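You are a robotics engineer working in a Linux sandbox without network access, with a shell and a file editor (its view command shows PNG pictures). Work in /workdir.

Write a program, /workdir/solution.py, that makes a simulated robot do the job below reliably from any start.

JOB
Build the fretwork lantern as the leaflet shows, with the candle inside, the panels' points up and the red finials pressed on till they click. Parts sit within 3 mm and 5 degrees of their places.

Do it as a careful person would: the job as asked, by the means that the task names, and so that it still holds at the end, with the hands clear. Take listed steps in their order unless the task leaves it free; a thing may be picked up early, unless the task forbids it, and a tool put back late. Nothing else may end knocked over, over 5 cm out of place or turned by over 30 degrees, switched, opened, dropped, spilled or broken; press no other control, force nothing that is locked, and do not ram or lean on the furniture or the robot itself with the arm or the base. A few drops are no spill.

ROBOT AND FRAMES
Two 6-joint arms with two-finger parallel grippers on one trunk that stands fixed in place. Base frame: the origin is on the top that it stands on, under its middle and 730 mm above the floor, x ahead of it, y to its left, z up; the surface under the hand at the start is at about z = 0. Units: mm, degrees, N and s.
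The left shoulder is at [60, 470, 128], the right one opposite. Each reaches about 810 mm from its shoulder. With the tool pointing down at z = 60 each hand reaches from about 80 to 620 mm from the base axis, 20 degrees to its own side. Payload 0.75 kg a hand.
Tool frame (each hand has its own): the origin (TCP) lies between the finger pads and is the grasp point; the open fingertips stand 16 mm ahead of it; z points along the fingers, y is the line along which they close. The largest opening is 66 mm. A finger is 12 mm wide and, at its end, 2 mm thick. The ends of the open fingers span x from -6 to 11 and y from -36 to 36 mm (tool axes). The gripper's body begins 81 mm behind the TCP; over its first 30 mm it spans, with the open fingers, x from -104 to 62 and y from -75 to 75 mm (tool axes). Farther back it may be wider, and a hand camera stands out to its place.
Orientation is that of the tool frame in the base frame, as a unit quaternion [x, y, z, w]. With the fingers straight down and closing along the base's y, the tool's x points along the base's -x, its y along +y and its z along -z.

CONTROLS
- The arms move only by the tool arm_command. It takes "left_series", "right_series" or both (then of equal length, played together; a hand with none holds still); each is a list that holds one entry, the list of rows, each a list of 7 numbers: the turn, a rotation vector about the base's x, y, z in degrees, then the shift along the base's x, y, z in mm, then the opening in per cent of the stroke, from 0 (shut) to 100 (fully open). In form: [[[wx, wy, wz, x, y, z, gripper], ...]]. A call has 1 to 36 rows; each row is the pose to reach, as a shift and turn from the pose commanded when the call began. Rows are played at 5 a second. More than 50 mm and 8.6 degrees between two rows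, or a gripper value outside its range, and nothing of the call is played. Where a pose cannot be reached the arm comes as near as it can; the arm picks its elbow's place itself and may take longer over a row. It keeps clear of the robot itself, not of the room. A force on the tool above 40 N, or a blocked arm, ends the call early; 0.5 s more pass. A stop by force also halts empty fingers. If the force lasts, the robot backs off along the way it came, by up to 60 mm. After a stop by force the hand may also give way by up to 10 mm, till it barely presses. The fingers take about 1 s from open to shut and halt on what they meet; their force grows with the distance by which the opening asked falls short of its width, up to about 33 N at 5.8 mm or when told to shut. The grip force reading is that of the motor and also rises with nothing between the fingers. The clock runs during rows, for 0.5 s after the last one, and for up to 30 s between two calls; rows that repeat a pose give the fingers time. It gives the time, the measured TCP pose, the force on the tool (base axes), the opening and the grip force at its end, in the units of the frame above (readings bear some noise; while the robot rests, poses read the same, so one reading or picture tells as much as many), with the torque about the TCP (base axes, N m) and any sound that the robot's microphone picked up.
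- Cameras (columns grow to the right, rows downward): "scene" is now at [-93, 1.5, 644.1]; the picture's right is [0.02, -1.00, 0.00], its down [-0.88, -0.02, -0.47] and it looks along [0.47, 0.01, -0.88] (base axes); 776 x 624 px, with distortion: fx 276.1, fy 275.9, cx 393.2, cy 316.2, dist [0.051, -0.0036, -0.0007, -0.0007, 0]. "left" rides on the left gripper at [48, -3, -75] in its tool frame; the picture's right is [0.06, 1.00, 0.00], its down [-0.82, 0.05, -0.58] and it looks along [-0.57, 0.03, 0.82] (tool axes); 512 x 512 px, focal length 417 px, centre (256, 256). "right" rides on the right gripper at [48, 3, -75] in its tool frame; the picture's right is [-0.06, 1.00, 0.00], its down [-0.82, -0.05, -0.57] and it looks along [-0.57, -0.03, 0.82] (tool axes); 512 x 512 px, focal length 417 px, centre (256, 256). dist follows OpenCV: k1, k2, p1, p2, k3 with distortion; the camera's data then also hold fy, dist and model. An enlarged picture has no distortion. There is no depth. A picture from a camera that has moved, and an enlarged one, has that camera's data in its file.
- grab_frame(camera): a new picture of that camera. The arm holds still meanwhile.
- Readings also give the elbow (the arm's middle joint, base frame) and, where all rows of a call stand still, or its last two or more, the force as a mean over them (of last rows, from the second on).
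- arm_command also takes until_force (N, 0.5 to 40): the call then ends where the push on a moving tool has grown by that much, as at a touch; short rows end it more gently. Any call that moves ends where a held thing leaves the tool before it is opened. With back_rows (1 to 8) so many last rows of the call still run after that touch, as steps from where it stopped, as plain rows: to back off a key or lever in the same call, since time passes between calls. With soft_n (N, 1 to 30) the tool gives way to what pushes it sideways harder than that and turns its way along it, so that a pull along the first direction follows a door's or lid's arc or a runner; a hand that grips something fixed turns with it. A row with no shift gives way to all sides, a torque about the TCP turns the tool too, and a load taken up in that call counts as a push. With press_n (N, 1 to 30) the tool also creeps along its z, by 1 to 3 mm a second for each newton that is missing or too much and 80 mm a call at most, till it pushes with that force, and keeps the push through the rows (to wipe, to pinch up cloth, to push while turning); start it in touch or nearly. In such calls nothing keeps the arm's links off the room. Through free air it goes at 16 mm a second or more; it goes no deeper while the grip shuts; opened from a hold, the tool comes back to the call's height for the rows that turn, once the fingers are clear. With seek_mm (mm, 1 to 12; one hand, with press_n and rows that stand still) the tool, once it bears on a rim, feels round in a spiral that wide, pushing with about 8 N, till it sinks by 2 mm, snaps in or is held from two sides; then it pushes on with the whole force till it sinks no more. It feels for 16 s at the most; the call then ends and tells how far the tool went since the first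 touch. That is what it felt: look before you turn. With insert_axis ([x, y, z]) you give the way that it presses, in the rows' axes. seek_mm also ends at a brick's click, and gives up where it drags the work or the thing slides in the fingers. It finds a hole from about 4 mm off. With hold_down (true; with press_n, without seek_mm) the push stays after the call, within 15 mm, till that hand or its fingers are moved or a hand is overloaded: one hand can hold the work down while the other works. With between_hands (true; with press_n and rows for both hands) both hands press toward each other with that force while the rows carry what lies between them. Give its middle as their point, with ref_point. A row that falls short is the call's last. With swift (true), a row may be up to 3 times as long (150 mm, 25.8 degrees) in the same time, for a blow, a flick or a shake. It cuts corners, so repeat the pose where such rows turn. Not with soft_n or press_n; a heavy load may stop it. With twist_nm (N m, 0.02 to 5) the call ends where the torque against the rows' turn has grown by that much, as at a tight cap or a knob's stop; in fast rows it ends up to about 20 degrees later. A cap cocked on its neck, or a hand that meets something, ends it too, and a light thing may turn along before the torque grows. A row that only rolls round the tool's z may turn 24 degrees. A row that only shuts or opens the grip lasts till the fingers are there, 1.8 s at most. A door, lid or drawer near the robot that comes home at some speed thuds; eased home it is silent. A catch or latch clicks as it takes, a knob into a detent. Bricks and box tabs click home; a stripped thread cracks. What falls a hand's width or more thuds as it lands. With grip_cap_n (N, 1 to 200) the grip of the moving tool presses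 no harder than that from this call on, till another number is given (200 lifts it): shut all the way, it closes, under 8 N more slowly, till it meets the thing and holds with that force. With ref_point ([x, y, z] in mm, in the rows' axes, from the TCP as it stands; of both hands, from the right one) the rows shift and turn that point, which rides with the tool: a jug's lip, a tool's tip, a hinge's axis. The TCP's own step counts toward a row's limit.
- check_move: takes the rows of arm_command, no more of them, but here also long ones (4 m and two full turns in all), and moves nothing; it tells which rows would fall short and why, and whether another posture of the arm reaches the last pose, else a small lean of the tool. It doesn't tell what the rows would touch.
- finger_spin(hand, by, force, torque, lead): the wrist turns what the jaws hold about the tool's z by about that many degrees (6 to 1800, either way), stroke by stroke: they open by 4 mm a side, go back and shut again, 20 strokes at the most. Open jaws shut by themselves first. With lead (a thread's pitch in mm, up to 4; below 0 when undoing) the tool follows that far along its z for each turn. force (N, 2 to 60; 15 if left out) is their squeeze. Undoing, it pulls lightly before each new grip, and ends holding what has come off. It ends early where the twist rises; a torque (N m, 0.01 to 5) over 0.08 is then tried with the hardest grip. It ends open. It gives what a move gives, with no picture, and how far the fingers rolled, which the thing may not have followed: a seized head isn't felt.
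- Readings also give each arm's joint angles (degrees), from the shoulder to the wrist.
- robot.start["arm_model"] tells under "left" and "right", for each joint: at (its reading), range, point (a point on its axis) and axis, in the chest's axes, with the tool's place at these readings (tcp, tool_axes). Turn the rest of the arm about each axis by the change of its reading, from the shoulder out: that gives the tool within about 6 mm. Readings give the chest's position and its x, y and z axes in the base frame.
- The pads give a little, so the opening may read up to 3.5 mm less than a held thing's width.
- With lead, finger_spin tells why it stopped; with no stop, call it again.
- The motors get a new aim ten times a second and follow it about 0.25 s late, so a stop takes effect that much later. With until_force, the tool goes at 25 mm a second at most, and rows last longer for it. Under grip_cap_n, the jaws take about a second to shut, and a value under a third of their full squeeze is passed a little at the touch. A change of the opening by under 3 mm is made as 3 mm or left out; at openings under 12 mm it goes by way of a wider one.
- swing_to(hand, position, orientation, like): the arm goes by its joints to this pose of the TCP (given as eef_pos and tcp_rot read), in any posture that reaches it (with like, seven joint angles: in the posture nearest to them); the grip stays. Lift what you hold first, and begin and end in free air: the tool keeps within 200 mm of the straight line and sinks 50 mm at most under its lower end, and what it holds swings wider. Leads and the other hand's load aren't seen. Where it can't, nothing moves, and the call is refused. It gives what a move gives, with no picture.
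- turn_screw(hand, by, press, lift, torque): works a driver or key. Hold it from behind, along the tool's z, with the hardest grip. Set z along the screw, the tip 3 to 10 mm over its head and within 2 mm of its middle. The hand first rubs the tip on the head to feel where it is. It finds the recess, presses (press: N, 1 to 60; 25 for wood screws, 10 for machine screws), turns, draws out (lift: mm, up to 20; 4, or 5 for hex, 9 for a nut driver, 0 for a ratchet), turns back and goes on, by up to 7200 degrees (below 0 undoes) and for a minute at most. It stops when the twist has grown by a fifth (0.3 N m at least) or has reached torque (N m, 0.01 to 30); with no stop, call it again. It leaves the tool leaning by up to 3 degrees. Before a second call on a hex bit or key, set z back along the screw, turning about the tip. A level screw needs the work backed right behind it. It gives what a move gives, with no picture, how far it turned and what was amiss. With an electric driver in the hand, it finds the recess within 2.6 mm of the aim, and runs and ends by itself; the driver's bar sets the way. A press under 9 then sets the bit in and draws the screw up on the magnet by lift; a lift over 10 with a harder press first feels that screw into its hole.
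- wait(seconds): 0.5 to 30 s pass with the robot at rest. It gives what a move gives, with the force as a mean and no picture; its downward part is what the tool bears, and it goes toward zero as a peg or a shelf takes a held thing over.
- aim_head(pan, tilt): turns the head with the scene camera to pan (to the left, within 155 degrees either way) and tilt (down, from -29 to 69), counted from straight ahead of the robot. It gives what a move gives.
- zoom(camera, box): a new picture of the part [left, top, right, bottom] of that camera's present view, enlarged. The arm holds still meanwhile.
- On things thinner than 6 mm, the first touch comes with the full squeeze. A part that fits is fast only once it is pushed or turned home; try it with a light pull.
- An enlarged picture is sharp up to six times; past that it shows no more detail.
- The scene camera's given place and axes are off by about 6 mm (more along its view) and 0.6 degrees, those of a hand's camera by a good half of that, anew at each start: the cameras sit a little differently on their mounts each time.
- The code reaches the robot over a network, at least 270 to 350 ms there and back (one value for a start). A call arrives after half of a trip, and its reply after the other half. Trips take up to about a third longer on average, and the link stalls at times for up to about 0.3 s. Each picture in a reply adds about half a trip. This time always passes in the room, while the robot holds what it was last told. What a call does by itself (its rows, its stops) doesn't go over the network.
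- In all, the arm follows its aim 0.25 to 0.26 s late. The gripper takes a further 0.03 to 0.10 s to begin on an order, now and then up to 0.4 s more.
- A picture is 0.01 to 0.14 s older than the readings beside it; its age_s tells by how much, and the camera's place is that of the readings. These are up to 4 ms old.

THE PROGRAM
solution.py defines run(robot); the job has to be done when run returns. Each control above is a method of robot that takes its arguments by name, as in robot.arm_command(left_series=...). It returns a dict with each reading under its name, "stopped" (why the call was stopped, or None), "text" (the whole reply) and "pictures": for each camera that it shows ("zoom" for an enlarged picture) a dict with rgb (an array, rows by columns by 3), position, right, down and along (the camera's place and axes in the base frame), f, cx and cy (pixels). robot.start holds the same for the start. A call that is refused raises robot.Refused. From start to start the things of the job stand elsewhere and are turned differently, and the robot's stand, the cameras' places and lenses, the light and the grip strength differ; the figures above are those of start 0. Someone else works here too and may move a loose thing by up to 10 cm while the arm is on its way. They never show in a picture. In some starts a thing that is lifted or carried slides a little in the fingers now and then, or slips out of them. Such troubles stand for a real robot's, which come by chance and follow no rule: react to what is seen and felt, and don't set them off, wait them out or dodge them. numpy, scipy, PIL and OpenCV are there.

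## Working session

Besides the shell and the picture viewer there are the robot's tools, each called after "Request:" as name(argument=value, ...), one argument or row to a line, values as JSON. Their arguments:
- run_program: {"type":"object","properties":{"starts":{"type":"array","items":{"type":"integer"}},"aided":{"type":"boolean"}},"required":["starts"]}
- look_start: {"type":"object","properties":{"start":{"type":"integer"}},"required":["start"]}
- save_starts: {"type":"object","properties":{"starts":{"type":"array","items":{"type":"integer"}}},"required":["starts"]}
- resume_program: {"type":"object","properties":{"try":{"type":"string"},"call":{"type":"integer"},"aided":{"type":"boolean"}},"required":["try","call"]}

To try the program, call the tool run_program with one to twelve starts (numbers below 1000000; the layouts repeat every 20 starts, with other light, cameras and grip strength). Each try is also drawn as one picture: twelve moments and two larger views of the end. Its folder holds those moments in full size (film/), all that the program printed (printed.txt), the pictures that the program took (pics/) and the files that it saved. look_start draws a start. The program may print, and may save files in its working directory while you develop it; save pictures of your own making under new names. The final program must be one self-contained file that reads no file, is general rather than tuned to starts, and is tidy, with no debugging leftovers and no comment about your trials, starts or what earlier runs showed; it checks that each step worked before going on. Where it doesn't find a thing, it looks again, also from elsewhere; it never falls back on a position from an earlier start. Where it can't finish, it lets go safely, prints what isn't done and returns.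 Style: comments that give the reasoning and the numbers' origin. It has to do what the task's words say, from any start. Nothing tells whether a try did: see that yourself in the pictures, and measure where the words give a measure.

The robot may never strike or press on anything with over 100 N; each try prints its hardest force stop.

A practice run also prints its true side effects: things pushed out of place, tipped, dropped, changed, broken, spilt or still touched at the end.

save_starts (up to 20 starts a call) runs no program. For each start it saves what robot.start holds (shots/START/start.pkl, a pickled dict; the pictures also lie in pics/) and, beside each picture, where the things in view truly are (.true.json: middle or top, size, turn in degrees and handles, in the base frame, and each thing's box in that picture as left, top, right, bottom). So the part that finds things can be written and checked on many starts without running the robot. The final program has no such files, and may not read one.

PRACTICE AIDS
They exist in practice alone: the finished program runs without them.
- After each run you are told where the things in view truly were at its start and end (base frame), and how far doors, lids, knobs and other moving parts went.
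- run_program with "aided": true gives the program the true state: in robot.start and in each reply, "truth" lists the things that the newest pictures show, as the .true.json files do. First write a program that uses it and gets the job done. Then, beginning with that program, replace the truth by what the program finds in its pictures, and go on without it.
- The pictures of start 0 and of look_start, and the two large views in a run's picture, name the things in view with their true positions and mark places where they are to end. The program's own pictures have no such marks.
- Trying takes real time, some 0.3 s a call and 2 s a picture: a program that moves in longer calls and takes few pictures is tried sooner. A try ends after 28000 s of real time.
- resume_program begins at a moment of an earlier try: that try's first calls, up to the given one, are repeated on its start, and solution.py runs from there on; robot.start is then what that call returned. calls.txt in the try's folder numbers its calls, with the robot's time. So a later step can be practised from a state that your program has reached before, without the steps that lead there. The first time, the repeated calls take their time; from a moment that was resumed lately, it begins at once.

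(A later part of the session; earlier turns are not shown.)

Request:
run_program(
  starts=[55,75,120,121,122,123,126,133,134,137,138,139],
)

```text
start 55: the program ran to its end; ended at 1504 s after 680 calls; force stops 0; side effects: none; picture: runs/055_start55/film.png
truly, at the start (base frame, mm): lantern foot middle [58.0, 261.0, 11.0], turned 128.0 degrees; grooved post middle [173.0, 336.0, 75.0], turned 0.0 degrees; fretwork panel middle [303.0, 322.0, 56.0], turned 0.0 degrees; grooved post middle [173.0, 282.0, 75.0], turned 90.0 degrees; fretwork panel middle [303.0, 268.0, 56.0], turned 0.0 degrees; grooved post middle [173.0, 228.0, 75.0], turned -90.0 degrees; fretwork panel middle [303.0, 218.0, 56.0], turned 0.0 degrees; grooved post middle [173.0, 174.0, 75.0], turned 0.0 degrees; fretwork panel middle [303.0, 168.0, 56.0], turned 0.0 degrees; brass candle cup middle [267.0, -46.0, 7.0], turned -84.0 degrees; votive candle middle [199.0, -188.0, 20.0], turned -133.0 degrees; lantern roof middle [343.0, -154.0, 17.0], turned -91.0 degrees; brass cowl middle [195.0, -318.0, 20.0], turned 153.0 degrees; wooden finial middle [254.0, 89.0, 12.0], turned 61.0 degrees; wooden finial middle [-69.0, -99.0, 12.0], turned 172.0 degrees; wooden finial middle [140.0, -104.0, 12.0], turned 70.0 degrees
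truly, at the end (base frame, mm): lantern foot middle [260.0, 60.0, 11.0], turned 170.0 degrees; grooved post middle [313.0, 98.0, 77.0], turned -9.0 degrees; fretwork panel middle [305.0, 52.0, 74.0], turned -100.0 degrees; grooved post middle [222.0, 113.0, 77.0], turned 80.0 degrees; fretwork panel middle [268.0, 105.0, 74.0], turned -10.0 degrees; grooved post middle [297.0, 7.0, 77.0], turned -100.0 degrees; fretwork panel middle [215.0, 68.0, 74.0], turned -100.0 degrees; grooved post middle [206.0, 23.0, 77.0], turned 170.0 degrees; fretwork panel middle [252.0, 15.0, 74.0], turned 170.0 degrees; lantern roof middle [259.0, 60.0, 132.0], turned 170.0 degrees; brass cowl middle [260.0, 60.0, 150.0], turned 114.0 degrees; wooden finial middle [297.0, 7.0, 149.0], turned 112.0 degrees; wooden finial middle [222.0, 113.0, 149.0], turned -93.0 degrees; wooden finial middle [313.0, 98.0, 149.0], turned 16.0 degrees; wooden finial middle [206.0, 22.0, 149.0], turned -59.0 degrees
Trouble: the finial has swung round in the fingers.
Trouble: the finial has swung round in the fingers.
The lantern is built.

start 75: the program ran to its end; ended at 1483 s after 646 calls; force stops 0; side effects: none; picture: runs/055_start75/film.png
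truly, at the start (base frame, mm): lantern foot middle [58.0, 261.0, 11.0], turned 128.0 degrees; grooved post middle [173.0, 336.0, 75.0], turned 0.0 degrees; fretwork panel middle [303.0, 322.0, 56.0], turned 0.0 degrees; grooved post middle [173.0, 282.0, 75.0], turned 90.0 degrees; fretwork panel middle [303.0, 268.0, 56.0], turned 0.0 degrees; grooved post middle [173.0, 228.0, 75.0], turned -90.0 degrees; fretwork panel middle [303.0, 218.0, 56.0], turned 0.0 degrees; grooved post middle [173.0, 174.0, 75.0], turned 0.0 degrees; fretwork panel middle [303.0, 168.0, 56.0], turned 0.0 degrees; brass candle cup middle [267.0, -46.0, 7.0], turned -84.0 degrees; votive candle middle [199.0, -188.0, 20.0], turned -133.0 degrees; lantern roof middle [343.0, -154.0, 17.0], turned -91.0 degrees; brass cowl middle [195.0, -318.0, 20.0], turned 153.0 degrees; wooden finial middle [254.0, 89.0, 12.0], turned 61.0 degrees; wooden finial middle [-69.0, -99.0, 12.0], turned 172.0 degrees; wooden finial middle [140.0, -104.0, 12.0], turned 70.0 degrees
truly, at the end (base frame, mm): lantern foot middle [255.0, 56.0, 11.0], turned 169.0 degrees; grooved post middle [219.0, 110.0, 77.0], turned 79.0 degrees; grooved post middle [292.0, 2.0, 77.0], turned -102.0 degrees; fretwork panel middle [210.0, 64.0, 74.0], turned -101.0 degrees; grooved post middle [201.0, 19.0, 77.0], turned 169.0 degrees; fretwork panel middle [246.0, 11.0, 74.0], turned 169.0 degrees; lantern roof middle [255.0, 55.0, 132.0], turned 169.0 degrees; brass cowl middle [255.0, 54.0, 150.0], turned 140.0 degrees; wooden finial middle [292.0, 1.0, 149.0], turned 66.0 degrees; wooden finial middle [219.0, 110.0, 149.0], turned 130.0 degrees; wooden finial middle [309.0, 92.0, 149.0], turned 14.0 degrees; wooden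 finial middle [201.0, 19.0, 149.0], turned -44.0 degrees
The lantern is built.

start 120: the program ran to its end; ended at 1247 s after 546 calls; force stops 0; side effects: none; picture: runs/055_start120/film.png
truly, at the start (base frame, mm): lantern foot middle [220.0, 24.0, 11.0], turned 168.0 degrees; grooved post middle [173.0, 336.0, 75.0], turned 0.0 degrees; fretwork panel middle [303.0, 322.0, 56.0], turned 0.0 degrees; grooved post middle [173.0, 282.0, 75.0], turned 90.0 degrees; fretwork panel middle [303.0, 268.0, 56.0], turned 0.0 degrees; grooved post middle [173.0, 228.0, 75.0], turned -90.0 degrees; fretwork panel middle [303.0, 218.0, 56.0], turned 0.0 degrees; grooved post middle [173.0, 174.0, 75.0], turned 0.0 degrees; fretwork panel middle [303.0, 168.0, 56.0], turned 0.0 degrees; brass candle cup middle [429.0, -285.0, 7.0], turned 40.0 degrees; votive candle middle [160.0, -102.0, 20.0], turned -34.0 degrees; lantern roof middle [348.0, -155.0, 17.0], turned -90.0 degrees; brass cowl middle [39.0, -316.0, 20.0], turned -137.0 degrees; wooden finial middle [341.0, -352.0, 12.0], turned -132.0 degrees; wooden finial middle [384.0, 98.0, 12.0], turned -40.0 degrees; wooden finial middle [362.0, 46.0, 12.0], turned -123.0 degrees
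truly, at the end (base frame, mm): lantern foot middle [241.0, 59.0, 11.0], turned 149.0 degrees; grooved post middle [304.0, 74.0, 77.0], turned -31.0 degrees; fretwork panel middle [280.0, 35.0, 74.0], turned 59.0 degrees; grooved post middle [225.0, 122.0, 77.0], turned 59.0 degrees; grooved post middle [257.0, -5.0, 77.0], turned -121.0 degrees; fretwork panel middle [201.0, 82.0, 74.0], turned 59.0 degrees; grooved post middle [178.0, 43.0, 77.0], turned 149.0 degrees; fretwork panel middle [217.0, 19.0, 74.0], turned -31.0 degrees; lantern roof middle [241.0, 59.0, 132.0], turned -121.0 degrees; brass cowl middle [240.0, 58.0, 150.0], turned 147.0 degrees; wooden finial middle [178.0, 43.0, 149.0], turned -119.0 degrees; wooden finial middle [304.0, 74.0, 149.0], turned -140.0 degrees; wooden finial middle [257.0, -5.0, 149.0], turned -141.0 degrees; wooden finial middle [225.0, 122.0, 149.0], turned 174.0 degrees
The lantern is built.

start 121: the program ran to its end; ended at 1376 s after 641 calls; force stops 0; side effects: none; picture: runs/055_start121/film.png
truly, at the start (base frame, mm): lantern foot middle [342.0, 39.0, 11.0], turned 165.0 degrees; grooved post middle [273.0, 336.0, 75.0], turned 0.0 degrees; fretwork panel middle [403.0, 322.0, 56.0], turned 0.0 degrees; grooved post middle [273.0, 282.0, 75.0], turned 90.0 degrees; fretwork panel middle [403.0, 268.0, 56.0], turned 0.0 degrees; grooved post middle [273.0, 228.0, 75.0], turned -90.0 degrees; fretwork panel middle [403.0, 218.0, 56.0], turned 0.0 degrees; grooved post middle [273.0, 174.0, 75.0], turned 0.0 degrees; fretwork panel middle [403.0, 168.0, 56.0], turned 0.0 degrees; brass candle cup middle [96.0, 53.0, 7.0], turned -50.0 degrees; votive candle middle [109.0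, -230.0, 20.0], turned 85.0 degrees; lantern roof middle [418.0, -129.0, 15.0], turned -89.0 degrees; brass cowl middle [216.0, -140.0, 20.0], turned 118.0 degrees; wooden finial middle [280.0, -270.0, 12.0], turned -18.0 degrees; wooden finial middle [342.0, -265.0, 12.0], turned 111.0 degrees; wooden finial middle [435.0, -312.0, 12.0], turned -131.0 degrees
truly, at the end (base frame, mm): lantern foot middle [270.0, 35.0, 11.0], turned 160.0 degrees; grooved post middle [298.0, -24.0, 77.0], turned -110.0 degrees; fretwork panel middle [254.0, -9.0, 74.0], turned 160.0 degrees; grooved post middle [211.0, 7.0, 77.0], turned 160.0 degrees; fretwork panel middle [314.0, 19.0, 74.0], turned 70.0 degrees; grooved post middle [329.0, 63.0, 77.0], turned -20.0 degrees; fretwork panel middle [286.0, 78.0, 74.0], turned -20.0 degrees; grooved post middle [242.0, 94.0, 77.0], turned 70.0 degrees; fretwork panel middle [227.0, 51.0, 74.0], turned 70.0 degrees; brass candle cup middle [271.0, 34.0, 24.0], turned -84.0 degrees; votive candle middle [271.0, 35.0, 40.0], turned 80.0 degrees; lantern roof middle [271.0, 35.0, 132.0], turned -110.0 degrees; brass cowl middle [271.0, 36.0, 150.0], turned 129.0 degrees; wooden finial middle [242.0, 94.0, 149.0], turned 7.0 degrees; wooden finial middle [329.0, 63.0, 149.0], turned 107.0 degrees; wooden finial middle [211.0, 7.0, 149.0], turned -106.0 degrees
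The lantern is built.

start 122: the program ran to its end; ended at 394 s after 201 calls; force stops 0; side effects: none; picture: runs/055_start122/film.png
truly, at the start (base frame, mm): lantern foot middle [163.0, 17.0, 11.0], turned 131.0 degrees; grooved post middle [173.0, 336.0, 75.0], turned 0.0 degrees; fretwork panel middle [303.0, 322.0, 56.0], turned 0.0 degrees; grooved post middle [173.0, 282.0, 75.0], turned 90.0 degrees; fretwork panel middle [303.0, 268.0, 56.0], turned 0.0 degrees; grooved post middle [173.0, 228.0, 75.0], turned -90.0 degrees; fretwork panel middle [303.0, 218.0, 56.0], turned 0.0 degrees; grooved post middle [173.0, 174.0, 75.0], turned 0.0 degrees; fretwork panel middle [303.0, 168.0, 56.0], turned 0.0 degrees; brass candle cup middle [142.0, -193.0, 7.0], turned 7.0 degrees; votive candle middle [295.0, -44.0, 20.0], turned 117.0 degrees; lantern roof middle [348.0, -155.0, 17.0], turned -90.0 degrees; brass cowl middle [345.0, -299.0, 20.0], turned 136.0 degrees; wooden finial middle [20.0, -196.0, 12.0], turned -27.0 degrees; wooden finial middle [249.0, -227.0, 12.0], turned 117.0 degrees; wooden finial middle [288.0, 101.0, 12.0], turned 123.0 degrees
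truly, at the end (base frame, mm): lantern foot middle [163.0, 17.0, 11.0], turned 131.0 degrees; grooved post middle [173.0, 336.0, 75.0], turned 0.0 degrees; fretwork panel middle [303.0, 322.0, 56.0], turned 0.0 degrees; grooved post middle [173.0, 282.0, 75.0], turned 90.0 degrees; fretwork panel middle [303.0, 268.0, 56.0], turned 0.0 degrees; grooved post middle [173.0, 228.0, 75.0], turned -90.0 degrees; fretwork panel middle [303.0, 218.0, 56.0], turned 0.0 degrees; grooved post middle [173.0, 174.0, 75.0], turned 0.0 degrees; fretwork panel middle [303.0, 168.0, 56.0], turned 0.0 degrees; brass candle cup middle [142.0, -193.0, 7.0], turned 7.0 degrees; votive candle middle [295.0, -44.0, 20.0], turned 117.0 degrees; lantern roof middle [348.0, -155.0, 17.0], turned -90.0 degrees; brass cowl middle [345.0, -299.0, 20.0], turned 136.0 degrees; wooden finial middle [20.0, -196.0, 12.0], turned -27.0 degrees; wooden finial middle [249.0, -227.0, 12.0], turned 117.0 degrees; wooden finial middle [393.0, 298.0, 12.0], turned -165.0 degrees
Trouble: something lies where the finial was to go.
Trouble: something lies where the finial was to go.
Trouble: something lies where the finial was to go.
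Trouble: something lies where the finial was to go.
Trouble: something lies where the finial was to go.
Trouble: something lies where the finial was to go.
Trouble: something lies where the finial was to go.
Trouble: something lies where the finial was to go.
Trouble: something lies where the finial was to go.
Not yet built in: cup (1), candle (1), post (4), panel (4), roof (1), finial (4), cowl (1)

start 123: the program ran to its end; ended at 1275 s after 551 calls; force stops 0; side effects: none; picture: runs/055_start123/film.png
truly, at the start (base frame, mm): lantern foot middle [228.0, 40.0, 11.0], turned -85.0 degrees; grooved post middle [173.0, 336.0, 75.0], turned 0.0 degrees; fretwork panel middle [303.0, 322.0, 56.0], turned 0.0 degrees; grooved post middle [173.0, 282.0, 75.0], turned 90.0 degrees; fretwork panel middle [303.0, 268.0, 56.0], turned 0.0 degrees; grooved post middle [173.0, 228.0, 75.0], turned -90.0 degrees; fretwork panel middle [303.0, 218.0, 56.0], turned 0.0 degrees; grooved post middle [173.0, 174.0, 75.0], turned 0.0 degrees; fretwork panel middle [303.0, 168.0, 56.0], turned 0.0 degrees; brass candle cup middle [177.0, -354.0, 7.0], turned -34.0 degrees; votive candle middle [339.0, -47.0, 20.0], turned 141.0 degrees; lantern roof middle [348.0, -155.0, 17.0], turned -90.0 degrees; brass cowl middle [20.0, -289.0, 20.0], turned 144.0 degrees; wooden finial middle [98.0, -332.0, 12.0], turned -17.0 degrees; wooden finial middle [27.0, -76.0, 12.0], turned -121.0 degrees; wooden finial middle [82.0, -84.0, 12.0], turned 78.0 degrees
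truly, at the end (base frame, mm): lantern foot middle [243.0, 40.0, 11.0], turned -109.0 degrees; grooved post middle [184.0, 11.0, 77.0], turned 161.0 degrees; fretwork panel middle [286.0, 24.0, 74.0], turned 71.0 degrees; grooved post middle [215.0, 98.0, 77.0], turned 71.0 degrees; fretwork panel middle [258.0, 83.0, 74.0], turned -19.0 degrees; grooved post middle [271.0, -19.0, 77.0], turned -109.0 degrees; fretwork panel middle [199.0, 55.0, 74.0], turned -109.0 degrees; grooved post middle [301.0, 68.0, 77.0], turned -19.0 degrees; fretwork panel middle [228.0, -4.0, 74.0], turned 160.0 degrees; brass candle cup middle [243.0, 40.0, 24.0], turned -84.0 degrees; votive candle middle [242.0, 40.0, 40.0], turned 121.0 degrees; lantern roof middle [242.0, 39.0, 132.0], turned -109.0 degrees; brass cowl middle [242.0, 39.0, 150.0], turned 94.0 degrees; wooden finial middle [301.0, 68.0, 149.0], turned -142.0 degrees; wooden finial middle [184.0, 11.0, 149.0], turned -95.0 degrees; wooden finial middle [215.0, 98.0, 149.0], turned 43.0 degrees
Trouble: the finial isn't where it was.
The lantern is built.

start 126: the program ran to its end; ended at 1258 s after 575 calls; force stops 0; side effects: none; picture: runs/055_start126/film.png
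truly, at the start (base frame, mm): lantern foot middle [190.0, 42.0, 11.0], turned -89.0 degrees; grooved post middle [173.0, 336.0, 75.0], turned 0.0 degrees; fretwork panel middle [303.0, 322.0, 56.0], turned 0.0 degrees; grooved post middle [173.0, 282.0, 75.0], turned 90.0 degrees; fretwork panel middle [303.0, 268.0, 56.0], turned 0.0 degrees; grooved post middle [173.0, 228.0, 75.0], turned -90.0 degrees; fretwork panel middle [303.0, 218.0, 56.0], turned 0.0 degrees; grooved post middle [173.0, 174.0, 75.0], turned 0.0 degrees; fretwork panel middle [303.0, 168.0, 56.0], turned 0.0 degrees; brass candle cup middle [66.0, -161.0, 7.0], turned -152.0 degrees; votive candle middle [150.0, -76.0, 20.0], turned 18.0 degrees; lantern roof middle [348.0, -155.0, 17.0], turned -90.0 degrees; brass cowl middle [316.0, 22.0, 20.0], turned 96.0 degrees; wooden finial middle [222.0, -220.0, 12.0], turned 128.0 degrees; wooden finial middle [165.0, -340.0, 12.0], turned -39.0 degrees; wooden finial middle [252.0, -292.0, 12.0], turned 70.0 degrees
truly, at the end (base frame, mm): lantern foot middle [258.0, 44.0, 11.0], turned -110.0 degrees; grooved post middle [199.0, 16.0, 77.0], turned 160.0 degrees; fretwork panel middle [301.0, 27.0, 74.0], turned 70.0 degrees; grooved post middle [231.0, 103.0, 77.0], turned 70.0 degrees; fretwork panel middle [274.0, 87.0, 74.0], turned -21.0 degrees; grooved post middle [285.0, -16.0, 77.0], turned -110.0 degrees; fretwork panel middle [215.0, 60.0, 74.0], turned -110.0 degrees; grooved post middle [317.0, 70.0, 77.0], turned -20.0 degrees; fretwork panel middle [242.0, 0.0, 74.0], turned 160.0 degrees; brass candle cup middle [258.0, 44.0, 24.0], turned -157.0 degrees; votive candle middle [258.0, 44.0, 40.0], turned 13.0 degrees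; lantern roof middle [258.0, 44.0, 132.0], turned -20.0 degrees; brass cowl middle [258.0, 43.0, 150.0], turned 103.0 degrees; wooden finial middle [285.0, -16.0, 149.0], turned 110.0 degrees; wooden finial middle [199.0, 17.0, 149.0], turned -102.0 degrees; wooden finial middle [231.0, 103.0, 149.0], turned 79.0 degrees
Trouble: the lantern isn't where it was.
The lantern is built.

start 133: the program ran to its end; ended at 1281 s after 561 calls; force stops 0; side effects: none; picture: runs/055_start133/film.png
truly, at the start (base frame, mm): lantern foot middle [336.0, 64.0, 11.0], turned -158.0 degrees; grooved post middle [273.0, 336.0, 75.0], turned 0.0 degrees; fretwork panel middle [403.0, 322.0, 56.0], turned 0.0 degrees; grooved post middle [273.0, 282.0, 75.0], turned 90.0 degrees; fretwork panel middle [403.0, 268.0, 56.0], turned 0.0 degrees; grooved post middle [273.0, 228.0, 75.0], turned -90.0 degrees; fretwork panel middle [403.0, 218.0, 56.0], turned 0.0 degrees; grooved post middle [273.0, 174.0, 75.0], turned 0.0 degrees; fretwork panel middle [403.0, 168.0, 56.0], turned 0.0 degrees; brass candle cup middle [489.0, -244.0, 7.0], turned 71.0 degrees; votive candle middle [348.0, -134.0, 20.0], turned 60.0 degrees; lantern roof middle [466.0, -129.0, 16.0], turned -91.0 degrees; brass cowl middle [174.0, -157.0, 20.0], turned -175.0 degrees; wooden finial middle [342.0, -219.0, 12.0], turned -159.0 degrees; wooden finial middle [239.0, -74.0, 12.0], turned -40.0 degrees; wooden finial middle [126.0, -242.0, 12.0], turned -131.0 degrees
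truly, at the end (base frame, mm): lantern foot middle [290.0, 69.0, 11.0], turned 170.0 degrees; grooved post middle [327.0, 15.0, 77.0], turned -100.0 degrees; fretwork panel middle [245.0, 77.0, 74.0], turned -100.0 degrees; grooved post middle [236.0, 32.0, 77.0], turned 170.0 degrees; fretwork panel middle [282.0, 24.0, 74.0], turned 169.0 degrees; grooved post middle [343.0, 106.0, 77.0], turned -10.0 degrees; fretwork panel middle [335.0, 60.0, 74.0], turned -100.0 degrees; grooved post middle [253.0, 122.0, 77.0], turned 80.0 degrees; lantern roof middle [290.0, 69.0, 132.0], turned -101.0 degrees; brass cowl middle [291.0, 69.0, 150.0], turned 175.0 degrees; wooden finial middle [327.0, 15.0, 149.0], turned -157.0 degrees; wooden finial middle [253.0, 122.0, 149.0], turned -54.0 degrees; wooden finial middle [236.0, 32.0, 149.0], turned -124.0 degrees; wooden finial middle [344.0, 106.0, 149.0], turned 93.0 degrees; sliding fretwork lid middle [156.0, 790.0, 22.0], turned -90.0 degrees
The lantern is built.

start 134: the program ran to its end; ended at 1276 s after 569 calls; force stops 0; side effects: none; picture: runs/055_start134/film.png
truly, at the start (base frame, mm): lantern foot middle [318.0, 47.0, 11.0], turned -3.0 degrees; grooved post middle [173.0, 336.0, 75.0], turned 0.0 degrees; fretwork panel middle [303.0, 322.0, 56.0], turned 0.0 degrees; grooved post middle [173.0, 282.0, 75.0], turned 90.0 degrees; fretwork panel middle [303.0, 268.0, 56.0], turned 0.0 degrees; grooved post middle [173.0, 228.0, 75.0], turned -90.0 degrees; fretwork panel middle [303.0, 218.0, 56.0], turned 0.0 degrees; grooved post middle [173.0, 174.0, 75.0], turned 0.0 degrees; fretwork panel middle [303.0, 168.0, 56.0], turned 0.0 degrees; brass candle cup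 middle [213.0, -175.0, 7.0], turned 151.0 degrees; votive candle middle [8.0, -204.0, 20.0], turned -136.0 degrees; lantern roof middle [333.0, -125.0, 14.0], turned -98.0 degrees; brass cowl middle [295.0, -285.0, 20.0], turned -13.0 degrees; wooden finial middle [197.0, -95.0, 12.0], turned -52.0 degrees; wooden finial middle [159.0, -267.0, 12.0], turned -49.0 degrees; wooden finial middle [43.0, -286.0, 12.0], turned -20.0 degrees
truly, at the end (base frame, mm): lantern foot middle [254.0, 52.0, 11.0], turned -10.0 degrees; grooved post middle [308.0, 90.0, 77.0], turned -10.0 degrees; fretwork panel middle [299.0, 45.0, 74.0], turned -100.0 degrees; grooved post middle [216.0, 105.0, 77.0], turned 80.0 degrees; fretwork panel middle [262.0, 98.0, 74.0], turned -10.0 degrees; grooved post middle [292.0, -1.0, 77.0], turned -100.0 degrees; fretwork panel middle [209.0, 60.0, 74.0], turned -100.0 degrees; grooved post middle [201.0, 15.0, 77.0], turned 170.0 degrees; fretwork panel middle [246.0, 7.0, 74.0], turned 171.0 degrees; brass candle cup middle [255.0, 53.0, 24.0], turned 144.0 degrees; votive candle middle [256.0, 54.0, 40.0], turned 155.0 degrees; lantern roof middle [254.0, 53.0, 132.0], turned 170.0 degrees; brass cowl middle [255.0, 52.0, 150.0], turned 23.0 degrees; wooden finial middle [308.0, 90.0, 149.0], turned -91.0 degrees; wooden finial middle [292.0, -1.0, 149.0], turned -59.0 degrees; wooden finial middle [216.0, 105.0, 149.0], turned -92.0 degrees
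The lantern is built.

start 137: the program ran to its end; ended at 1697 s after 853 calls; force stops 0; side effects: none; picture: runs/055_start137/film.png
truly, at the start (base frame, mm): lantern foot middle [228.0, 48.0, 11.0], turned -88.0 degrees; grooved post middle [173.0, 336.0, 75.0], turned 0.0 degrees; fretwork panel middle [303.0, 322.0, 56.0], turned 0.0 degrees; grooved post middle [173.0, 282.0, 75.0], turned 90.0 degrees; fretwork panel middle [303.0, 268.0, 56.0], turned 0.0 degrees; grooved post middle [173.0, 228.0, 75.0], turned -90.0 degrees; fretwork panel middle [303.0, 218.0, 56.0], turned 0.0 degrees; grooved post middle [173.0, 174.0, 75.0], turned 0.0 degrees; fretwork panel middle [303.0, 168.0, 56.0], turned 0.0 degrees; brass candle cup middle [376.0, 14.0, 7.0], turned 176.0 degrees; votive candle middle [377.0, 99.0, 20.0], turned -10.0 degrees; lantern roof middle [345.0, -183.0, 17.0], turned -84.0 degrees; brass cowl middle [305.0, -318.0, 20.0], turned -30.0 degrees; wooden finial middle [-29.0, -212.0, 12.0], turned -125.0 degrees; wooden finial middle [100.0, -144.0, 12.0], turned 0.0 degrees; wooden finial middle [112.0, 4.0, 12.0], turned -107.0 degrees
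truly, at the end (base frame, mm): lantern foot middle [257.0, 50.0, 11.0], turned -112.0 degrees; grooved post middle [197.0, 24.0, 77.0], turned 158.0 degrees; fretwork panel middle [299.0, 32.0, 74.0], turned 68.0 degrees; grooved post middle [231.0, 110.0, 77.0], turned 68.0 degrees; fretwork panel middle [274.0, 92.0, 74.0], turned -22.0 degrees; grooved post middle [282.0, -10.0, 77.0], turned -112.0 degrees; fretwork panel middle [214.0, 67.0, 74.0], turned -112.0 degrees; grooved post middle [317.0, 75.0, 77.0], turned -22.0 degrees; fretwork panel middle [239.0, 7.0, 74.0], turned 158.0 degrees; brass candle cup middle [257.0, 49.0, 24.0], turned 171.0 degrees; votive candle middle [257.0, 48.0, 40.0], turned -16.0 degrees; lantern roof middle [257.0, 50.0, 132.0], turned -22.0 degrees; brass cowl middle [256.0, 51.0, 150.0], turned 8.0 degrees; wooden finial middle [197.0, 24.0, 149.0], turned 171.0 degrees; wooden finial middle [317.0, 75.0, 149.0], turned -81.0 degrees; wooden finial middle [231.0, 110.0, 149.0], turned -130.0 degrees
Trouble: the cup won't go into its place.
Trouble: the cup won't go into its place.
The lantern is built.

start 138: the program ran to its end; ended at 1309 s after 572 calls; force stops 0; side effects: none; picture: runs/055_start138/film.png
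truly, at the start (base frame, mm): lantern foot middle [220.0, 38.0, 11.0], turned -117.0 degrees; grooved post middle [173.0, 336.0, 75.0], turned 0.0 degrees; fretwork panel middle [303.0, 322.0, 56.0], turned 0.0 degrees; grooved post middle [173.0, 282.0, 75.0], turned 90.0 degrees; fretwork panel middle [303.0, 268.0, 56.0], turned 0.0 degrees; grooved post middle [173.0, 228.0, 75.0], turned -90.0 degrees; fretwork panel middle [303.0, 218.0, 56.0], turned 0.0 degrees; grooved post middle [173.0, 174.0, 75.0], turned 0.0 degrees; fretwork panel middle [303.0, 168.0, 56.0], turned 0.0 degrees; brass candle cup middle [362.0, -46.0, 7.0], turned 12.0 degrees; votive candle middle [178.0, -112.0, 20.0], turned 91.0 degrees; lantern roof middle [348.0, -155.0, 17.0], turned -90.0 degrees; brass cowl middle [402.0, -356.0, 20.0], turned 122.0 degrees; wooden finial middle [81.0, -108.0, 12.0], turned 146.0 degrees; wooden finial middle [177.0, -390.0, 12.0], turned -29.0 degrees; wooden finial middle [252.0, -261.0, 12.0], turned -121.0 degrees
truly, at the end (base frame, mm): lantern foot middle [253.0, 38.0, 11.0], turned 160.0 degrees; grooved post middle [312.0, 66.0, 77.0], turned -20.0 degrees; fretwork panel middle [296.0, 23.0, 74.0], turned 70.0 degrees; grooved post middle [225.0, 97.0, 77.0], turned 70.0 degrees; fretwork panel middle [269.0, 81.0, 74.0], turned -20.0 degrees; grooved post middle [281.0, -21.0, 77.0], turned -110.0 degrees; fretwork panel middle [210.0, 53.0, 74.0], turned 70.0 degrees; grooved post middle [194.0, 10.0, 77.0], turned 160.0 degrees; fretwork panel middle [238.0, -6.0, 74.0], turned 160.0 degrees; brass candle cup middle [254.0, 38.0, 24.0], turned 22.0 degrees; votive candle middle [254.0, 37.0, 40.0], turned 71.0 degrees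; lantern roof middle [253.0, 38.0, 132.0], turned -20.0 degrees; brass cowl middle [253.0, 37.0, 150.0], turned -170.0 degrees; wooden finial middle [194.0, 10.0, 149.0], turned 157.0 degrees; wooden finial middle [225.0, 97.0, 149.0], turned 89.0 degrees; wooden finial middle [312.0, 66.0, 149.0], turned -146.0 degrees
Trouble: the right arm was stopped: stopped in row 6 (right hand): the held thing left the tool; the commanded pose is now the measured one.
The lantern is built.

start 139: the program ran to its end; ended at 1488 s after 657 calls; force stops 0; side effects: none; picture: runs/055_start139/film.png
truly, at the start (base frame, mm): lantern foot middle [52.0, 224.0, 11.0], turned -52.0 degrees; grooved post middle [223.0, 286.0, 75.0], turned 0.0 degrees; fretwork panel middle [353.0, 272.0, 56.0], turned 0.0 degrees; grooved post middle [223.0, 232.0, 75.0], turned 90.0 degrees; fretwork panel middle [353.0, 218.0, 56.0], turned 0.0 degrees; grooved post middle [223.0, 178.0, 75.0], turned -90.0 degrees; fretwork panel middle [353.0, 168.0, 56.0], turned 0.0 degrees; grooved post middle [223.0, 124.0, 75.0], turned 0.0 degrees; fretwork panel middle [353.0, 118.0, 56.0], turned 0.0 degrees; brass candle cup middle [146.0, -179.0, 7.0], turned -38.0 degrees; votive candle middle [368.0, 27.0, 20.0], turned 7.0 degrees; lantern roof middle [405.0, -176.0, 16.0], turned -89.0 degrees; brass cowl middle [255.0, -340.0, 20.0], turned 111.0 degrees; wooden finial middle [233.0, -101.0, 12.0], turned 58.0 degrees; wooden finial middle [381.0, -77.0, 12.0], turned 130.0 degrees; wooden finial middle [288.0, 43.0, 12.0], turned 124.0 degrees
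truly, at the end (base frame, mm): lantern foot middle [275.0, 20.0, 11.0], turned -40.0 degrees; grooved post middle [210.0, 14.0, 77.0], turned 140.0 degrees; fretwork panel middle [310.0, -10.0, 74.0], turned 50.0 degrees; grooved post middle [281.0, -45.0, 77.0], turned -130.0 degrees; fretwork panel middle [240.0, 49.0, 74.0], turned -130.0 degrees; grooved post middle [269.0, 85.0, 77.0], turned 50.0 degrees; fretwork panel middle [245.0, -15.0, 74.0], turned -40.0 degrees; lantern roof middle [275.0, 20.0, 132.0], turned -40.0 degrees; brass cowl middle [275.0, 20.0, 150.0], turned 146.0 degrees; wooden finial middle [269.0, 85.0, 149.0], turned 153.0 degrees; wooden finial middle [210.0, 14.0, 149.0], turned -114.0 degrees; wooden finial middle [340.0, 26.0, 149.0], turned -142.0 degrees; wooden finial middle [281.0, -45.0, 149.0], turned -107.0 degrees; sliding fretwork lid middle [106.0, 740.0, 22.0], turned -90.0 degrees
The lantern is built.
```

```bash
cd /workdir && grep -v "settle\|found \(post\|panel\)" runs/055_start122/log.txt | cut -c1-250 | head -60; tail -n 30 runs/055_start122/plays.txt | head -12 | cut -c1-200
```

```text
13 12    found foot 0 [163.3, 21.3, -3.0, 0.1, -0.0, 41.4]
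13 12    found roof 0 [349.4, -148.5, 9.3, 0.2, 0.0, 0.6]
13 12    found cowl 0 [345.8, -291.5, -0.7, 0.3, 0.5, 0.0]
13 12    found cup 0 [143.2, -188.5, -0.8, 0.5, 0.4, 0.0]
13 12    found candle 0 [294.3, -38.3, -0.5, 0.1, -0.6, 0.0]
13 12    found finial 0 [249.7, -220.8, -0.3, -0.8, -0.5, -0.0]
13 12    found finial 0 [22.3, -191.8, -0.3, -0.1, -0.2, -0.0]
13 12    found finial 0 [72.0, -229.2, -0.5, -0.9, -0.5, 0.0]
13 12    found finial 0 [285.4, 106.1, -0.3, 0.3, -1.0, -0.0]
44 133 calibrated [162.9, 17.8, 0.1, -0.0, -0.1, 41.1] [ 0.7   3.58 -4.07  0.09  0.18  0.38] [8, 6] [ 0.09 -0.41 -0.32 -0.6   0.73  2.24  1.31 -0.69  4.46  0.24 -0.31 -0.02 -0.08  0.31 -0.16] [ 0.26  0.12 -0.48 -0.06 -0.04 -1.87  0.88 -5.12 -2.36 -0.
44 133 checkpoint find_foot0
51 133    found roof 0 [348.4, -153.6, 13.1, -0.0, -0.3, 0.3]
51 133    found cowl 0 [346.4, -298.7, -0.3, 0.2, 0.2, -0.0]
51 133    found cup 0 [142.6, -193.2, -0.2, 0.0, -0.2, -0.0]
51 133    found candle 0 [295.7, -43.0, -0.1, -0.0, -0.5, -0.0]
51 133    found finial 0 [249.9, -226.6, -0.3, -0.8, -0.2, 0.0]
51 133    found finial 0 [70.6, -233.6, -0.3, -0.5, -0.4, 0.0]
51 133    found finial 0 [20.8, -195.6, -0.3, -0.1, -0.1, -0.0]
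51 133    found finial 0 [287.8, 102.5, -0.3, 0.4, -0.8, -0.0]
51 133 site [270.0, 60.0, 0.0, 0.0, 0.0, 80.0] [inf, 9.3, 19.3] foot [162.9, 17.8, 0.1, -0.0, -0.1, 41.1]
51 133 checkpoint find_kit0
51 133 finial ASIDE left 5.1 lean 10 [287.8, 102.5, -0.3, 0.7, -0.5, -60.0] [430.0, 340.0, 0.0, 0.0, 0.0, 60.0]
53 163    seen 1.0 [-0.26  0.96  0.35 -0.09  0.21 -0.  ]
58 172    SLID 0.98 [-0.91  1.27  2.88 -0.38  1.03  0.03]
58 172    hold [ 1.31 -0.27 -2.74  0.87 -0.03  0.07] 20.6
66 194 TROUBLE something lies where the finial was to go
75 196    lantern 1.0 249 [ 0.06 -0.08  0.11 -0.   -0.03 -0.02]
83 220 TROUBLE something lies where the finial was to go
92 223    lantern 1.0 249 [ 0.09 -0.08  0.11 -0.   -0.03 -0.02]
99 242 TROUBLE something lies where the finial was to go
108 245    lantern 1.0 249 [ 0.09 -0.07  0.11 -0.   -0.03 -0.02]
115 264 TROUBLE something lies where the finial was to go
124 266    lantern 1.0 249 [ 0.09 -0.08  0.1  -0.   -0.03 -0.02]
131 286 TROUBLE something lies where the finial was to go
140 288    lantern 1.0 249 [ 0.09 -0.08  0.11 -0.   -0.03 -0.02]
147 307 TROUBLE something lies where the finial was to go
156 310    lantern 1.0 249 [ 0.06 -0.07  0.11 -0.   -0.03 -0.02]
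163 329 TROUBLE something lies where the finial was to go
172 332    lantern 1.0 249 [ 0.09 -0.08  0.11 -0.   -0.03 -0.02]
179 351 TROUBLE something lies where the finial was to go
188 353    lantern 1.0 249 [ 0.09 -0.08  0.11 -0.   -0.03 -0.02]
201 394 END cpu 64.64776506
132 -1 18.918 21.399 102.395 3.19 65.0 15.522 18.771 21.983 102.827 3.2 65.1 15.3 -1.5 0.7 6.4 -0.05 0.0 0.03
133 1 11.695 -31.946 112.404 0.801 98.091 12.844 11.524 -31.586 112.926 0.7 98.3 13.0 -0.5 -0.4 0.5 -0.02 0.0 0.03
141 -1 18.934 20.731 101.851 2.999 66.436 15.745 18.776 21.203 102.67 3.1 66.4 15.5 -2.3 1.0 -1.4 0.01 -0.01 -0.01
143 -1 18.915 22.29 102.428 3.048 64.293 15.614 18.749 21.901 102.981 3.1 65.0 15.4 -5.7 2.4 14.1 -0.13 0.02 -0.04
145 -1 18.907 22.584 102.626 3.079 63.752 15.566 18.744 21.927 102.959 3.1 65.0 15.4 -6.8 3.3 18.3 -0.18 0.09 -0.06
147 -1 18.906 22.878 102.822 3.092 63.204 15.538 18.744 21.927 102.959 3.1 65.0 15.3 -11.4 4.9 23.2 -0.22 0.09 -0.11
148 -1 18.891 21.346 102.389 3.064 64.931 15.53 18.752 21.933 102.883 3.1 65.1 15.1 -1.9 1.4 3.5 -0.06 -0.02 0.0
149 1 11.598 -32.0 112.4 0.901 98.091 12.744 11.574 -31.59 112.911 0.9 98.2 12.7 0.9 0.4 -0.5 -0.08 0.01 -0.04
157 -1 18.906 20.754 101.749 3.029 66.398 15.691 18.729 21.572 102.016 3.1 66.7 15.7 -1.9 0.1 0.3 -0.03 -0.03 0.02
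159 -1 18.88 22.166 102.614 3.107 64.138 15.456 18.731 22.145 102.568 3.1 65.0 15.2 -3.9 2.6 11.2 -0.07 0.01 -0.01
161 -1 18.876 22.457 102.816 3.132 63.59 15.416 18.738 22.058 102.718 3.1 64.8 15.2 -5.2 3.2 19.1 -0.08 0.17 -0.06
163 -1 18.864 22.773 102.983 3.169 63.084 15.362 18.702 21.879 103.004 3.2 64.4 15.2 -7.0 4.5 22.7 -0.19 0.16 -0.1
```

```bash
cd /workdir && n=$(grep -n "cup direct" runs/055_start137/log.txt | head -1 | cut -d: -f1); tail -n +$((n-2)) runs/055_start137/log.txt | grep -v settle | head -64 | cut -c1-190
```

```text
87 234 site [260.3, 51.9, -0.1, -0.0, 0.0, -110.0] [3.7, 5.9, 15.7] foot [260.3, 51.9, -0.1, -0.0, 0.0, -110.0]
87 234 checkpoint place_foot0
87 234 cup direct left 0.0 lean 0 [381.6, 13.7, -0.2, -0.4, 0.6, -60.0] [260.3, 51.9, 18.6, -0.0, 0.0, -65.0]
89 248    seen 0.96 [-0.73 -0.39 -0.28 -0.28 -0.57 -0.  ]
96 261    hold [-1.12 -0.46 -4.97 -0.27 -0.6   0.03] 44.1
99 267    aim 0 miss [-1.03 -3.86 12.35] turn [-0.22 -0.11 -0.08] reg [-0.09  0.03 -0.06]
105 277    try 1 miss [ 0.33 -1.51 -0.3 ] -0.3 turn [-0.28 -0.17 -0.05] F [-1.5, 2.1, 7.8] reg [ 0.06  0.05 -0.1 ]
108 280    aim 1 miss [ 1.   -1.78  2.52] turn [-0.08 -0.17 -0.1 ] reg [-0.11 -0.08  0.06]
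114 290    try 2 miss [ 1.61 -1.71 -0.34] -0.3 turn [-0.53 -0.53 -0.14] F [0.4, 1.3, 2.6] reg [-0.    0.04 -0.08]
117 293    aim 2 miss [ 2.41 -3.3   3.69] turn [-0.49 -0.55 -0.14] reg [0.02 0.09 0.11]
124 306    try 3 miss [ 0.59 -1.95 -0.28] -0.3 turn [-0.9  -0.48  0.04] F [-0.7, 1.2, 7.6] reg [-0.03 -0.05  0.08]
125 309    lookout -0.93 [-138.04 -261.89  160.78] 23
129 314       reg 1.00/74 [-0.01 -0.17  0.08] 1.00/202 [ 1.17 -0.47 -0.05] 0.97/180 [ 0.01 -0.01 -0.02]
129 314    aim 3 miss [ 1.33 -3.72  4.23] turn [-1.06 -0.48  0.02] reg [-0.01 -0.16  0.08]
136 324       reg 1.00/69 [-0.06  0.11 -0.13] 1.00/189 [ 1.03 -0.28 -0.03] 1.00/175 [ 0.02 -0.01 -0.04]
136 324    try 4 miss [-0.52 -2.13 -0.07] -0.1 turn [-0.72 -0.46 -0.08] F [-0.3, 0.8, 1.8] reg [-0.05  0.12 -0.13]
140 329       reg 1.00/77 [-0.07  0.06 -0.  ] 1.00/202 [ 1.08 -0.29 -0.  ] 0.96/180 [ 0.01 -0.01 -0.02]
140 329    aim 4 miss [ 0.2  -3.3   4.66] turn [-0.56 -0.29 -0.11] reg [-0.07  0.07 -0.  ]
147 339       reg 1.00/71 [0.11 0.08 0.02] 1.00/197 [ 1.07 -0.27  0.01] 1.00/173 [ 0.02 -0.01 -0.04]
147 339    try 5 miss [ 0.01  0.35 -0.11] -0.1 turn [-0.38 -0.16  0.03] F [-0.5, 0.8, 4.1] reg [0.11 0.09 0.02]
151 343       reg 1.00/79 [ 0.17 -0.1  -0.04] 1.00/204 [ 1.06 -0.23 -0.03] 0.96/180 [ 0.01 -0.01 -0.01]
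151 343    aim 5 miss [ 1.46 -2.94  5.19] turn [-0.73 -0.29  0.08] reg [ 0.17 -0.09 -0.04]
158 354       reg 1.00/70 [-0.04 -0.11  0.03] 1.00/190 [ 1.04 -0.31  0.23] 0.99/176 [ 0.03 -0.   -0.06]
158 354    try 6 miss [ 0.28 -1.34 -0.16] -0.2 turn [-0.59 -0.39  0.04] F [0.5, -0.5, 1.7] reg [-0.04 -0.11  0.03]
162 358       reg 1.00/78 [0.1  0.03 0.19] 1.00/202 [ 1.01 -0.27  0.17] 0.98/179 [ 0.01 -0.01 -0.01]
162 358    aim 6 miss [ 0.13 -1.37  4.33] turn [-0.39 -0.06  0.04] reg [0.1  0.04 0.19]
171 375       reg 1.00/70 [0.02 0.15 0.15] 1.00/195 [ 1.   -0.32  0.15] 1.00/175 [ 0.03 -0.   -0.06]
171 375    try 7 miss [ 0.67 -0.54 -0.09] -0.1 turn [-0.9  -0.58 -0.02] F [-1.1, 1.9, 7.8] reg [0.02 0.16 0.15]
175 379       reg 1.00/79 [-0.02  0.01  0.09] 1.00/204 [ 1.07 -0.3   0.18] 0.97/180 [ 0.03 -0.01 -0.05]
175 379    aim 7 miss [ 1.94 -3.46  5.34] turn [-1.2  -0.64  0.02] reg [-0.02  0.02  0.09]
182 390       reg 1.00/61 [-0.03  0.07  0.01] 1.00/198 [ 1.11 -0.35  0.18] 0.99/165 [ 0.03 -0.   -0.06]
182 390    try 8 miss [-1.22  0.81 -0.09] -0.1 turn [-0.6  -0.2   0.06] F [-1.7, 2.2, 3.8] reg [-0.02  0.07  0.01]
186 394       reg 1.00/79 [ 0.02 -0.16  0.05] 1.00/204 [ 1.08 -0.34  0.22] 0.99/174 [ 0.02 -0.01 -0.04]
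186 394    aim 8 miss [-1.35  0.8   4.45] turn [-0.39 -0.04  0.08] reg [ 0.02 -0.15  0.05]
194 407       reg 1.00/73 [-0.2   0.04 -0.15] 1.00/197 [ 1.02 -0.39  0.2 ] 1.00/174 [ 0.02 -0.01 -0.04]
194 407    try 9 miss [-0.02  0.11 -0.21] -0.2 turn [-0.56 -0.6  -0.03] F [-1.2, 1.7, 3.2] reg [-0.2   0.04 -0.15]
198 412       reg 1.00/81 [0.06 0.02 0.05] 1.00/203 [ 1.04 -0.35  0.19] 0.99/176 [ 0.03 -0.   -0.06]
198 412    aim 9 miss [-0.5   0.88  5.32] turn [-0.37 -0.33 -0.01] reg [0.06 0.02 0.05]
206 425       reg 1.00/70 [-0.15 -0.08 -0.02] 1.00/197 [ 1.04 -0.38  0.18] 1.00/172 [ 0.03 -0.   -0.06]
206 425    try 10 miss [-0.09  0.38 -0.14] -0.1 turn [-0.59 -0.42 -0.  ] F [-1.7, 3.8, 5.6] reg [-0.16 -0.08 -0.02]
207 429 TROUBLE the cup won't go into its place
217 436    lantern 0.99 177 [ 0.17 -0.13  0.   -0.01 -0.   -0.02]
220 444    aim 0 miss [-0.07 -0.69 11.36] turn [-0.06  0.03  0.06] reg [ 0.01 -0.05  0.04]
226 454    try 1 miss [ 0.84 -2.39 -0.3 ] -0.3 turn [-0.58 -0.32  0.04] F [-0.6, 1.2, 4.3] reg [ 0.01  0.02 -0.15]
229 457    aim 1 miss [ 1.24 -3.17  3.51] turn [-0.41 -0.31  0.04] reg [ 0.14  0.11 -0.03]
235 466    try 2 miss [ 0.14 -2.27 -0.21] -0.2 turn [-0.5  -0.08  0.11] F [-0.7, 0.8, 2.5] reg [ 0.1  -0.08  0.  ]
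238 470    aim 2 miss [ 0.95 -4.34  4.43] turn [-0.67 -0.07  0.12] reg [ 0.1   0.24 -0.07]
243 478    try 3 miss [ 0.04 -0.64 -0.25] -0.2 turn [-0.38 -0.12  0.01] F [0.1, 0.6, 1.6] reg [-0.05 -0.16  0.13]
244 481    lookout -1.06 [-123.74 -292.43  167.23] 28
248 487       reg 1.00/80 [-0.04  0.03  0.07] 1.00/204 [ 1.13 -0.91 -0.99] 0.97/180 [ 0.02 -0.01 -0.03]
248 487    aim 3 miss [ 0.63 -2.24  5.48] turn [-0.51 -0.09  0.02] reg [-0.04  0.04  0.07]
255 498       reg 1.00/70 [ 0.15 -0.08 -0.02] 1.00/198 [ 1.17 -1.02 -0.98] 0.99/176 [ 0.03 -0.   -0.06]
255 498    try 4 miss [ 0.33 -0.87 -0.23] -0.2 turn [-0.54 -0.31  0.08] F [-0.9, -0.1, 1.7] reg [ 0.15 -0.08 -0.02]
259 501       reg 1.00/77 [-0.11 -0.07 -0.06] 1.00/201 [ 1.09 -0.92 -1.02] 0.97/180 [ 0.02 -0.01 -0.04]
259 501    aim 4 miss [ 0.96 -2.64  4.41] turn [-0.46 -0.18  0.1 ] reg [-0.1  -0.06 -0.06]
266 512       reg 1.00/71 [-0.11 -0.04  0.06] 1.00/195 [ 1.13 -1.   -1.  ] 0.99/176 [ 0.03 -0.01 -0.05]
266 512    try 5 miss [ 0.32 -0.74 -0.19] -0.2 turn [-0.63 -0.48 -0.06] F [-0.4, 0.5, 2.5] reg [-0.11 -0.04  0.06]
270 516       reg 1.00/80 [-0.2  -0.14 -0.07] 1.00/202 [ 1.06 -0.88 -0.99] 0.99/179 [ 0.02 -0.01 -0.04]
270 516    aim 5 miss [ 0.5  -1.71  5.16] turn [-0.64 -0.42 -0.04] reg [-0.2  -0.14 -0.07]
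277 527       reg 1.00/70 [-0.08 -0.07  0.06] 1.00/194 [ 1.09 -1.04 -1.02] 0.99/176 [ 0.02 -0.   -0.05]
277 527    try 6 miss [ 0.3  -1.52 -0.4 ] -0.4 turn [-0.8  -0.48 -0.01] F [-0.7, 0.6, 8.3] reg [-0.08 -0.06  0.06]
281 531       reg 1.00/76 [-0.   -0.16  0.03] 1.00/201 [ 1.14 -0.98 -0.99] 0.96/180 [ 0.02 -0.01 -0.04]
281 531    aim 6 miss [ 0.83 -2.92  4.33] turn [-0.75 -0.37  0.03] reg [-0.   -0.16  0.03]
286 538       reg 1.00/71 [0.03 0.09 0.07] 1.00/198 [ 1.21 -1.04 -1.03] 0.99/175 [ 0.03 -0.   -0.06]
```

```bash
cd /workdir && awk '$1>=87 && $1<=105' runs/055_start137/log.txt | cut -c1-200; awk '$1>=87 && $1<=100' runs/055_start137/plays.txt | cut -c1-170; grep calibrated runs/055_start137/log.txt | cut -c1-400; grep -E "^(89|96) " runs/055_start137/fits.txt | cut -c1-200
```

```text
87 234 calibrated [260.3, 51.9, -0.1, -0.0, 0.0, -110.0] [ 0.25  0.12  0.14 -0.02 -0.03 -0.04] [10, 13] [ 0.2   0.09  0.02 -1.5  -0.74 -1.9   2.51  1.69  0.59 -0.28  0.08  0.    1.35 -2.93  0.46] [ 1.
87 234 site [260.3, 51.9, -0.1, -0.0, 0.0, -110.0] [3.7, 5.9, 15.7] foot [260.3, 51.9, -0.1, -0.0, 0.0, -110.0]
87 234 checkpoint place_foot0
87 234 cup direct left 0.0 lean 0 [381.6, 13.7, -0.2, -0.4, 0.6, -60.0] [260.3, 51.9, 18.6, -0.0, 0.0, -65.0]
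89 248    seen 0.96 [-0.73 -0.39 -0.28 -0.28 -0.57 -0.  ]
91 253       settle [ 0.75  0.61 -2.17] [ 0.41  0.   -0.02] [-0.01  0.45 -0.42 -0.24  0.31  0.02]
92 255       settle [-0.96  0.95 -4.18] [0.45 0.39 0.03] [ 0.    0.49 -0.1   0.06  0.21  0.02]
96 261    hold [-1.12 -0.46 -4.97 -0.27 -0.6   0.03] 44.1
99 267    aim 0 miss [-1.03 -3.86 12.35] turn [-0.22 -0.11 -0.08] reg [-0.09  0.03 -0.06]
100 270       settle [-1.02  2.31  0.12] [ 0.15  0.09 -0.16] [-0.02 -0.34  0.55  0.02 -0.04 -0.18]
101 272       settle [ 1.77 -1.79  1.83] [-0.47 -0.31  0.05] [-0.07 -0.1  -0.22 -0.08 -0.24  0.02]
105 277    try 1 miss [ 0.33 -1.51 -0.3 ] -0.3 turn [-0.28 -0.17 -0.05] F [-1.5, 2.1, 7.8] reg [ 0.06  0.05 -0.1 ]
88 -1 54.508 46.787 46.345 2.005 87.021 -3.306 54.531 47.349 47.463 2.2 86.9 -3.3 -2.1 1.9 0.4 0.0 0.02 0.01
90 -1 54.554 46.603 49.879 1.649 82.524 -3.382 54.51 47.446 50.406 1.7 82.6 -3.4 0.5 0.1 0.7 -0.01 0.04 -0.02
91 -1 54.585 47.724 52.611 1.729 78.694 -3.396 54.542 48.856 52.918 1.6 79.0 -3.4 -0.9 1.6 -0.2 -0.04 0.01 -0.05
92 -1 54.59 47.524 52.856 1.846 78.53 -3.396 54.553 48.895 53.242 1.9 78.9 -3.4 -0.7 1.7 0.9 -0.03 -0.02 0.03
93 -1 54.59 47.34 52.893 1.829 78.458 -3.396 54.519 48.834 53.47 1.7 78.6 -3.4 0.0 -1.3 -0.5 0.03 0.01 -0.07
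94 -1 54.556 47.67 52.981 1.735 78.393 -3.379 54.544 48.831 53.439 1.8 78.8 -3.4 -1.1 0.7 0.6 -0.01 0.0 0.03
95 -1 54.582 46.993 51.892 1.834 80.326 -3.369 54.533 48.803 52.211 1.8 80.4 -3.4 3.3 -4.0 -1.0 0.05 0.04 0.01
97 -1 64.039 25.941 85.803 1.849 67.654 0.992 64.26 26.998 85.925 1.9 68.1 1.2 -0.4 -0.7 -0.6 0.03 0.0 -0.02
100 -1 63.825 26.289 86.788 1.738 66.311 0.796 64.006 27.016 87.481 1.8 66.7 0.8 -1.7 2.7 -0.9 -0.02 0.01 0.0
46 132 calibrated [232.8, 46.6, -0.0, 0.0, 0.0, 2.1] [ -5.72 -10.68   4.21  -0.55  -0.08  -0.67] [7, 8] [ 0.12  0.11 -0.05 -1.56 -0.66 -2.02  2.62  1.79  0.44 -0.29  0.07  0.    0.8  -3.34  0.27] [ 1.11  0.34  0.   -3.23 -3.04 -2.18  1.52  5.68 -2.18 -0.2   0.5  -0.09 -2.05  0.67 -0.22]
87 234 calibrated [260.3, 51.9, -0.1, -0.0, 0.0, -110.0] [ 0.25  0.12  0.14 -0.02 -0.03 -0.04] [10, 13] [ 0.2   0.09  0.02 -1.5  -0.74 -1.9   2.51  1.69  0.59 -0.28  0.08  0.    1.35 -2.93  0.46] [ 1.18  0.36 -0.02 -3.22 -3.02 -2.16  1.56  5.85 -2.19 -0.16  0.5  -0.1  -1.71  0.23 -0.19]
89 cup 0.96 89:166/173 moved [-0.73 -0.39 -0.28 -0.28 -0.57 -0.  ] sd [0.1  0.11 0.21 0.42 0.46 0.1 ]
96 cup 0.99 96:165/167 moved [-0.49 -0.07  0.21  0.08 -0.38 -0.01] sd [0.07 0.09 0.13 0.28 0.31 1.5 ]
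```

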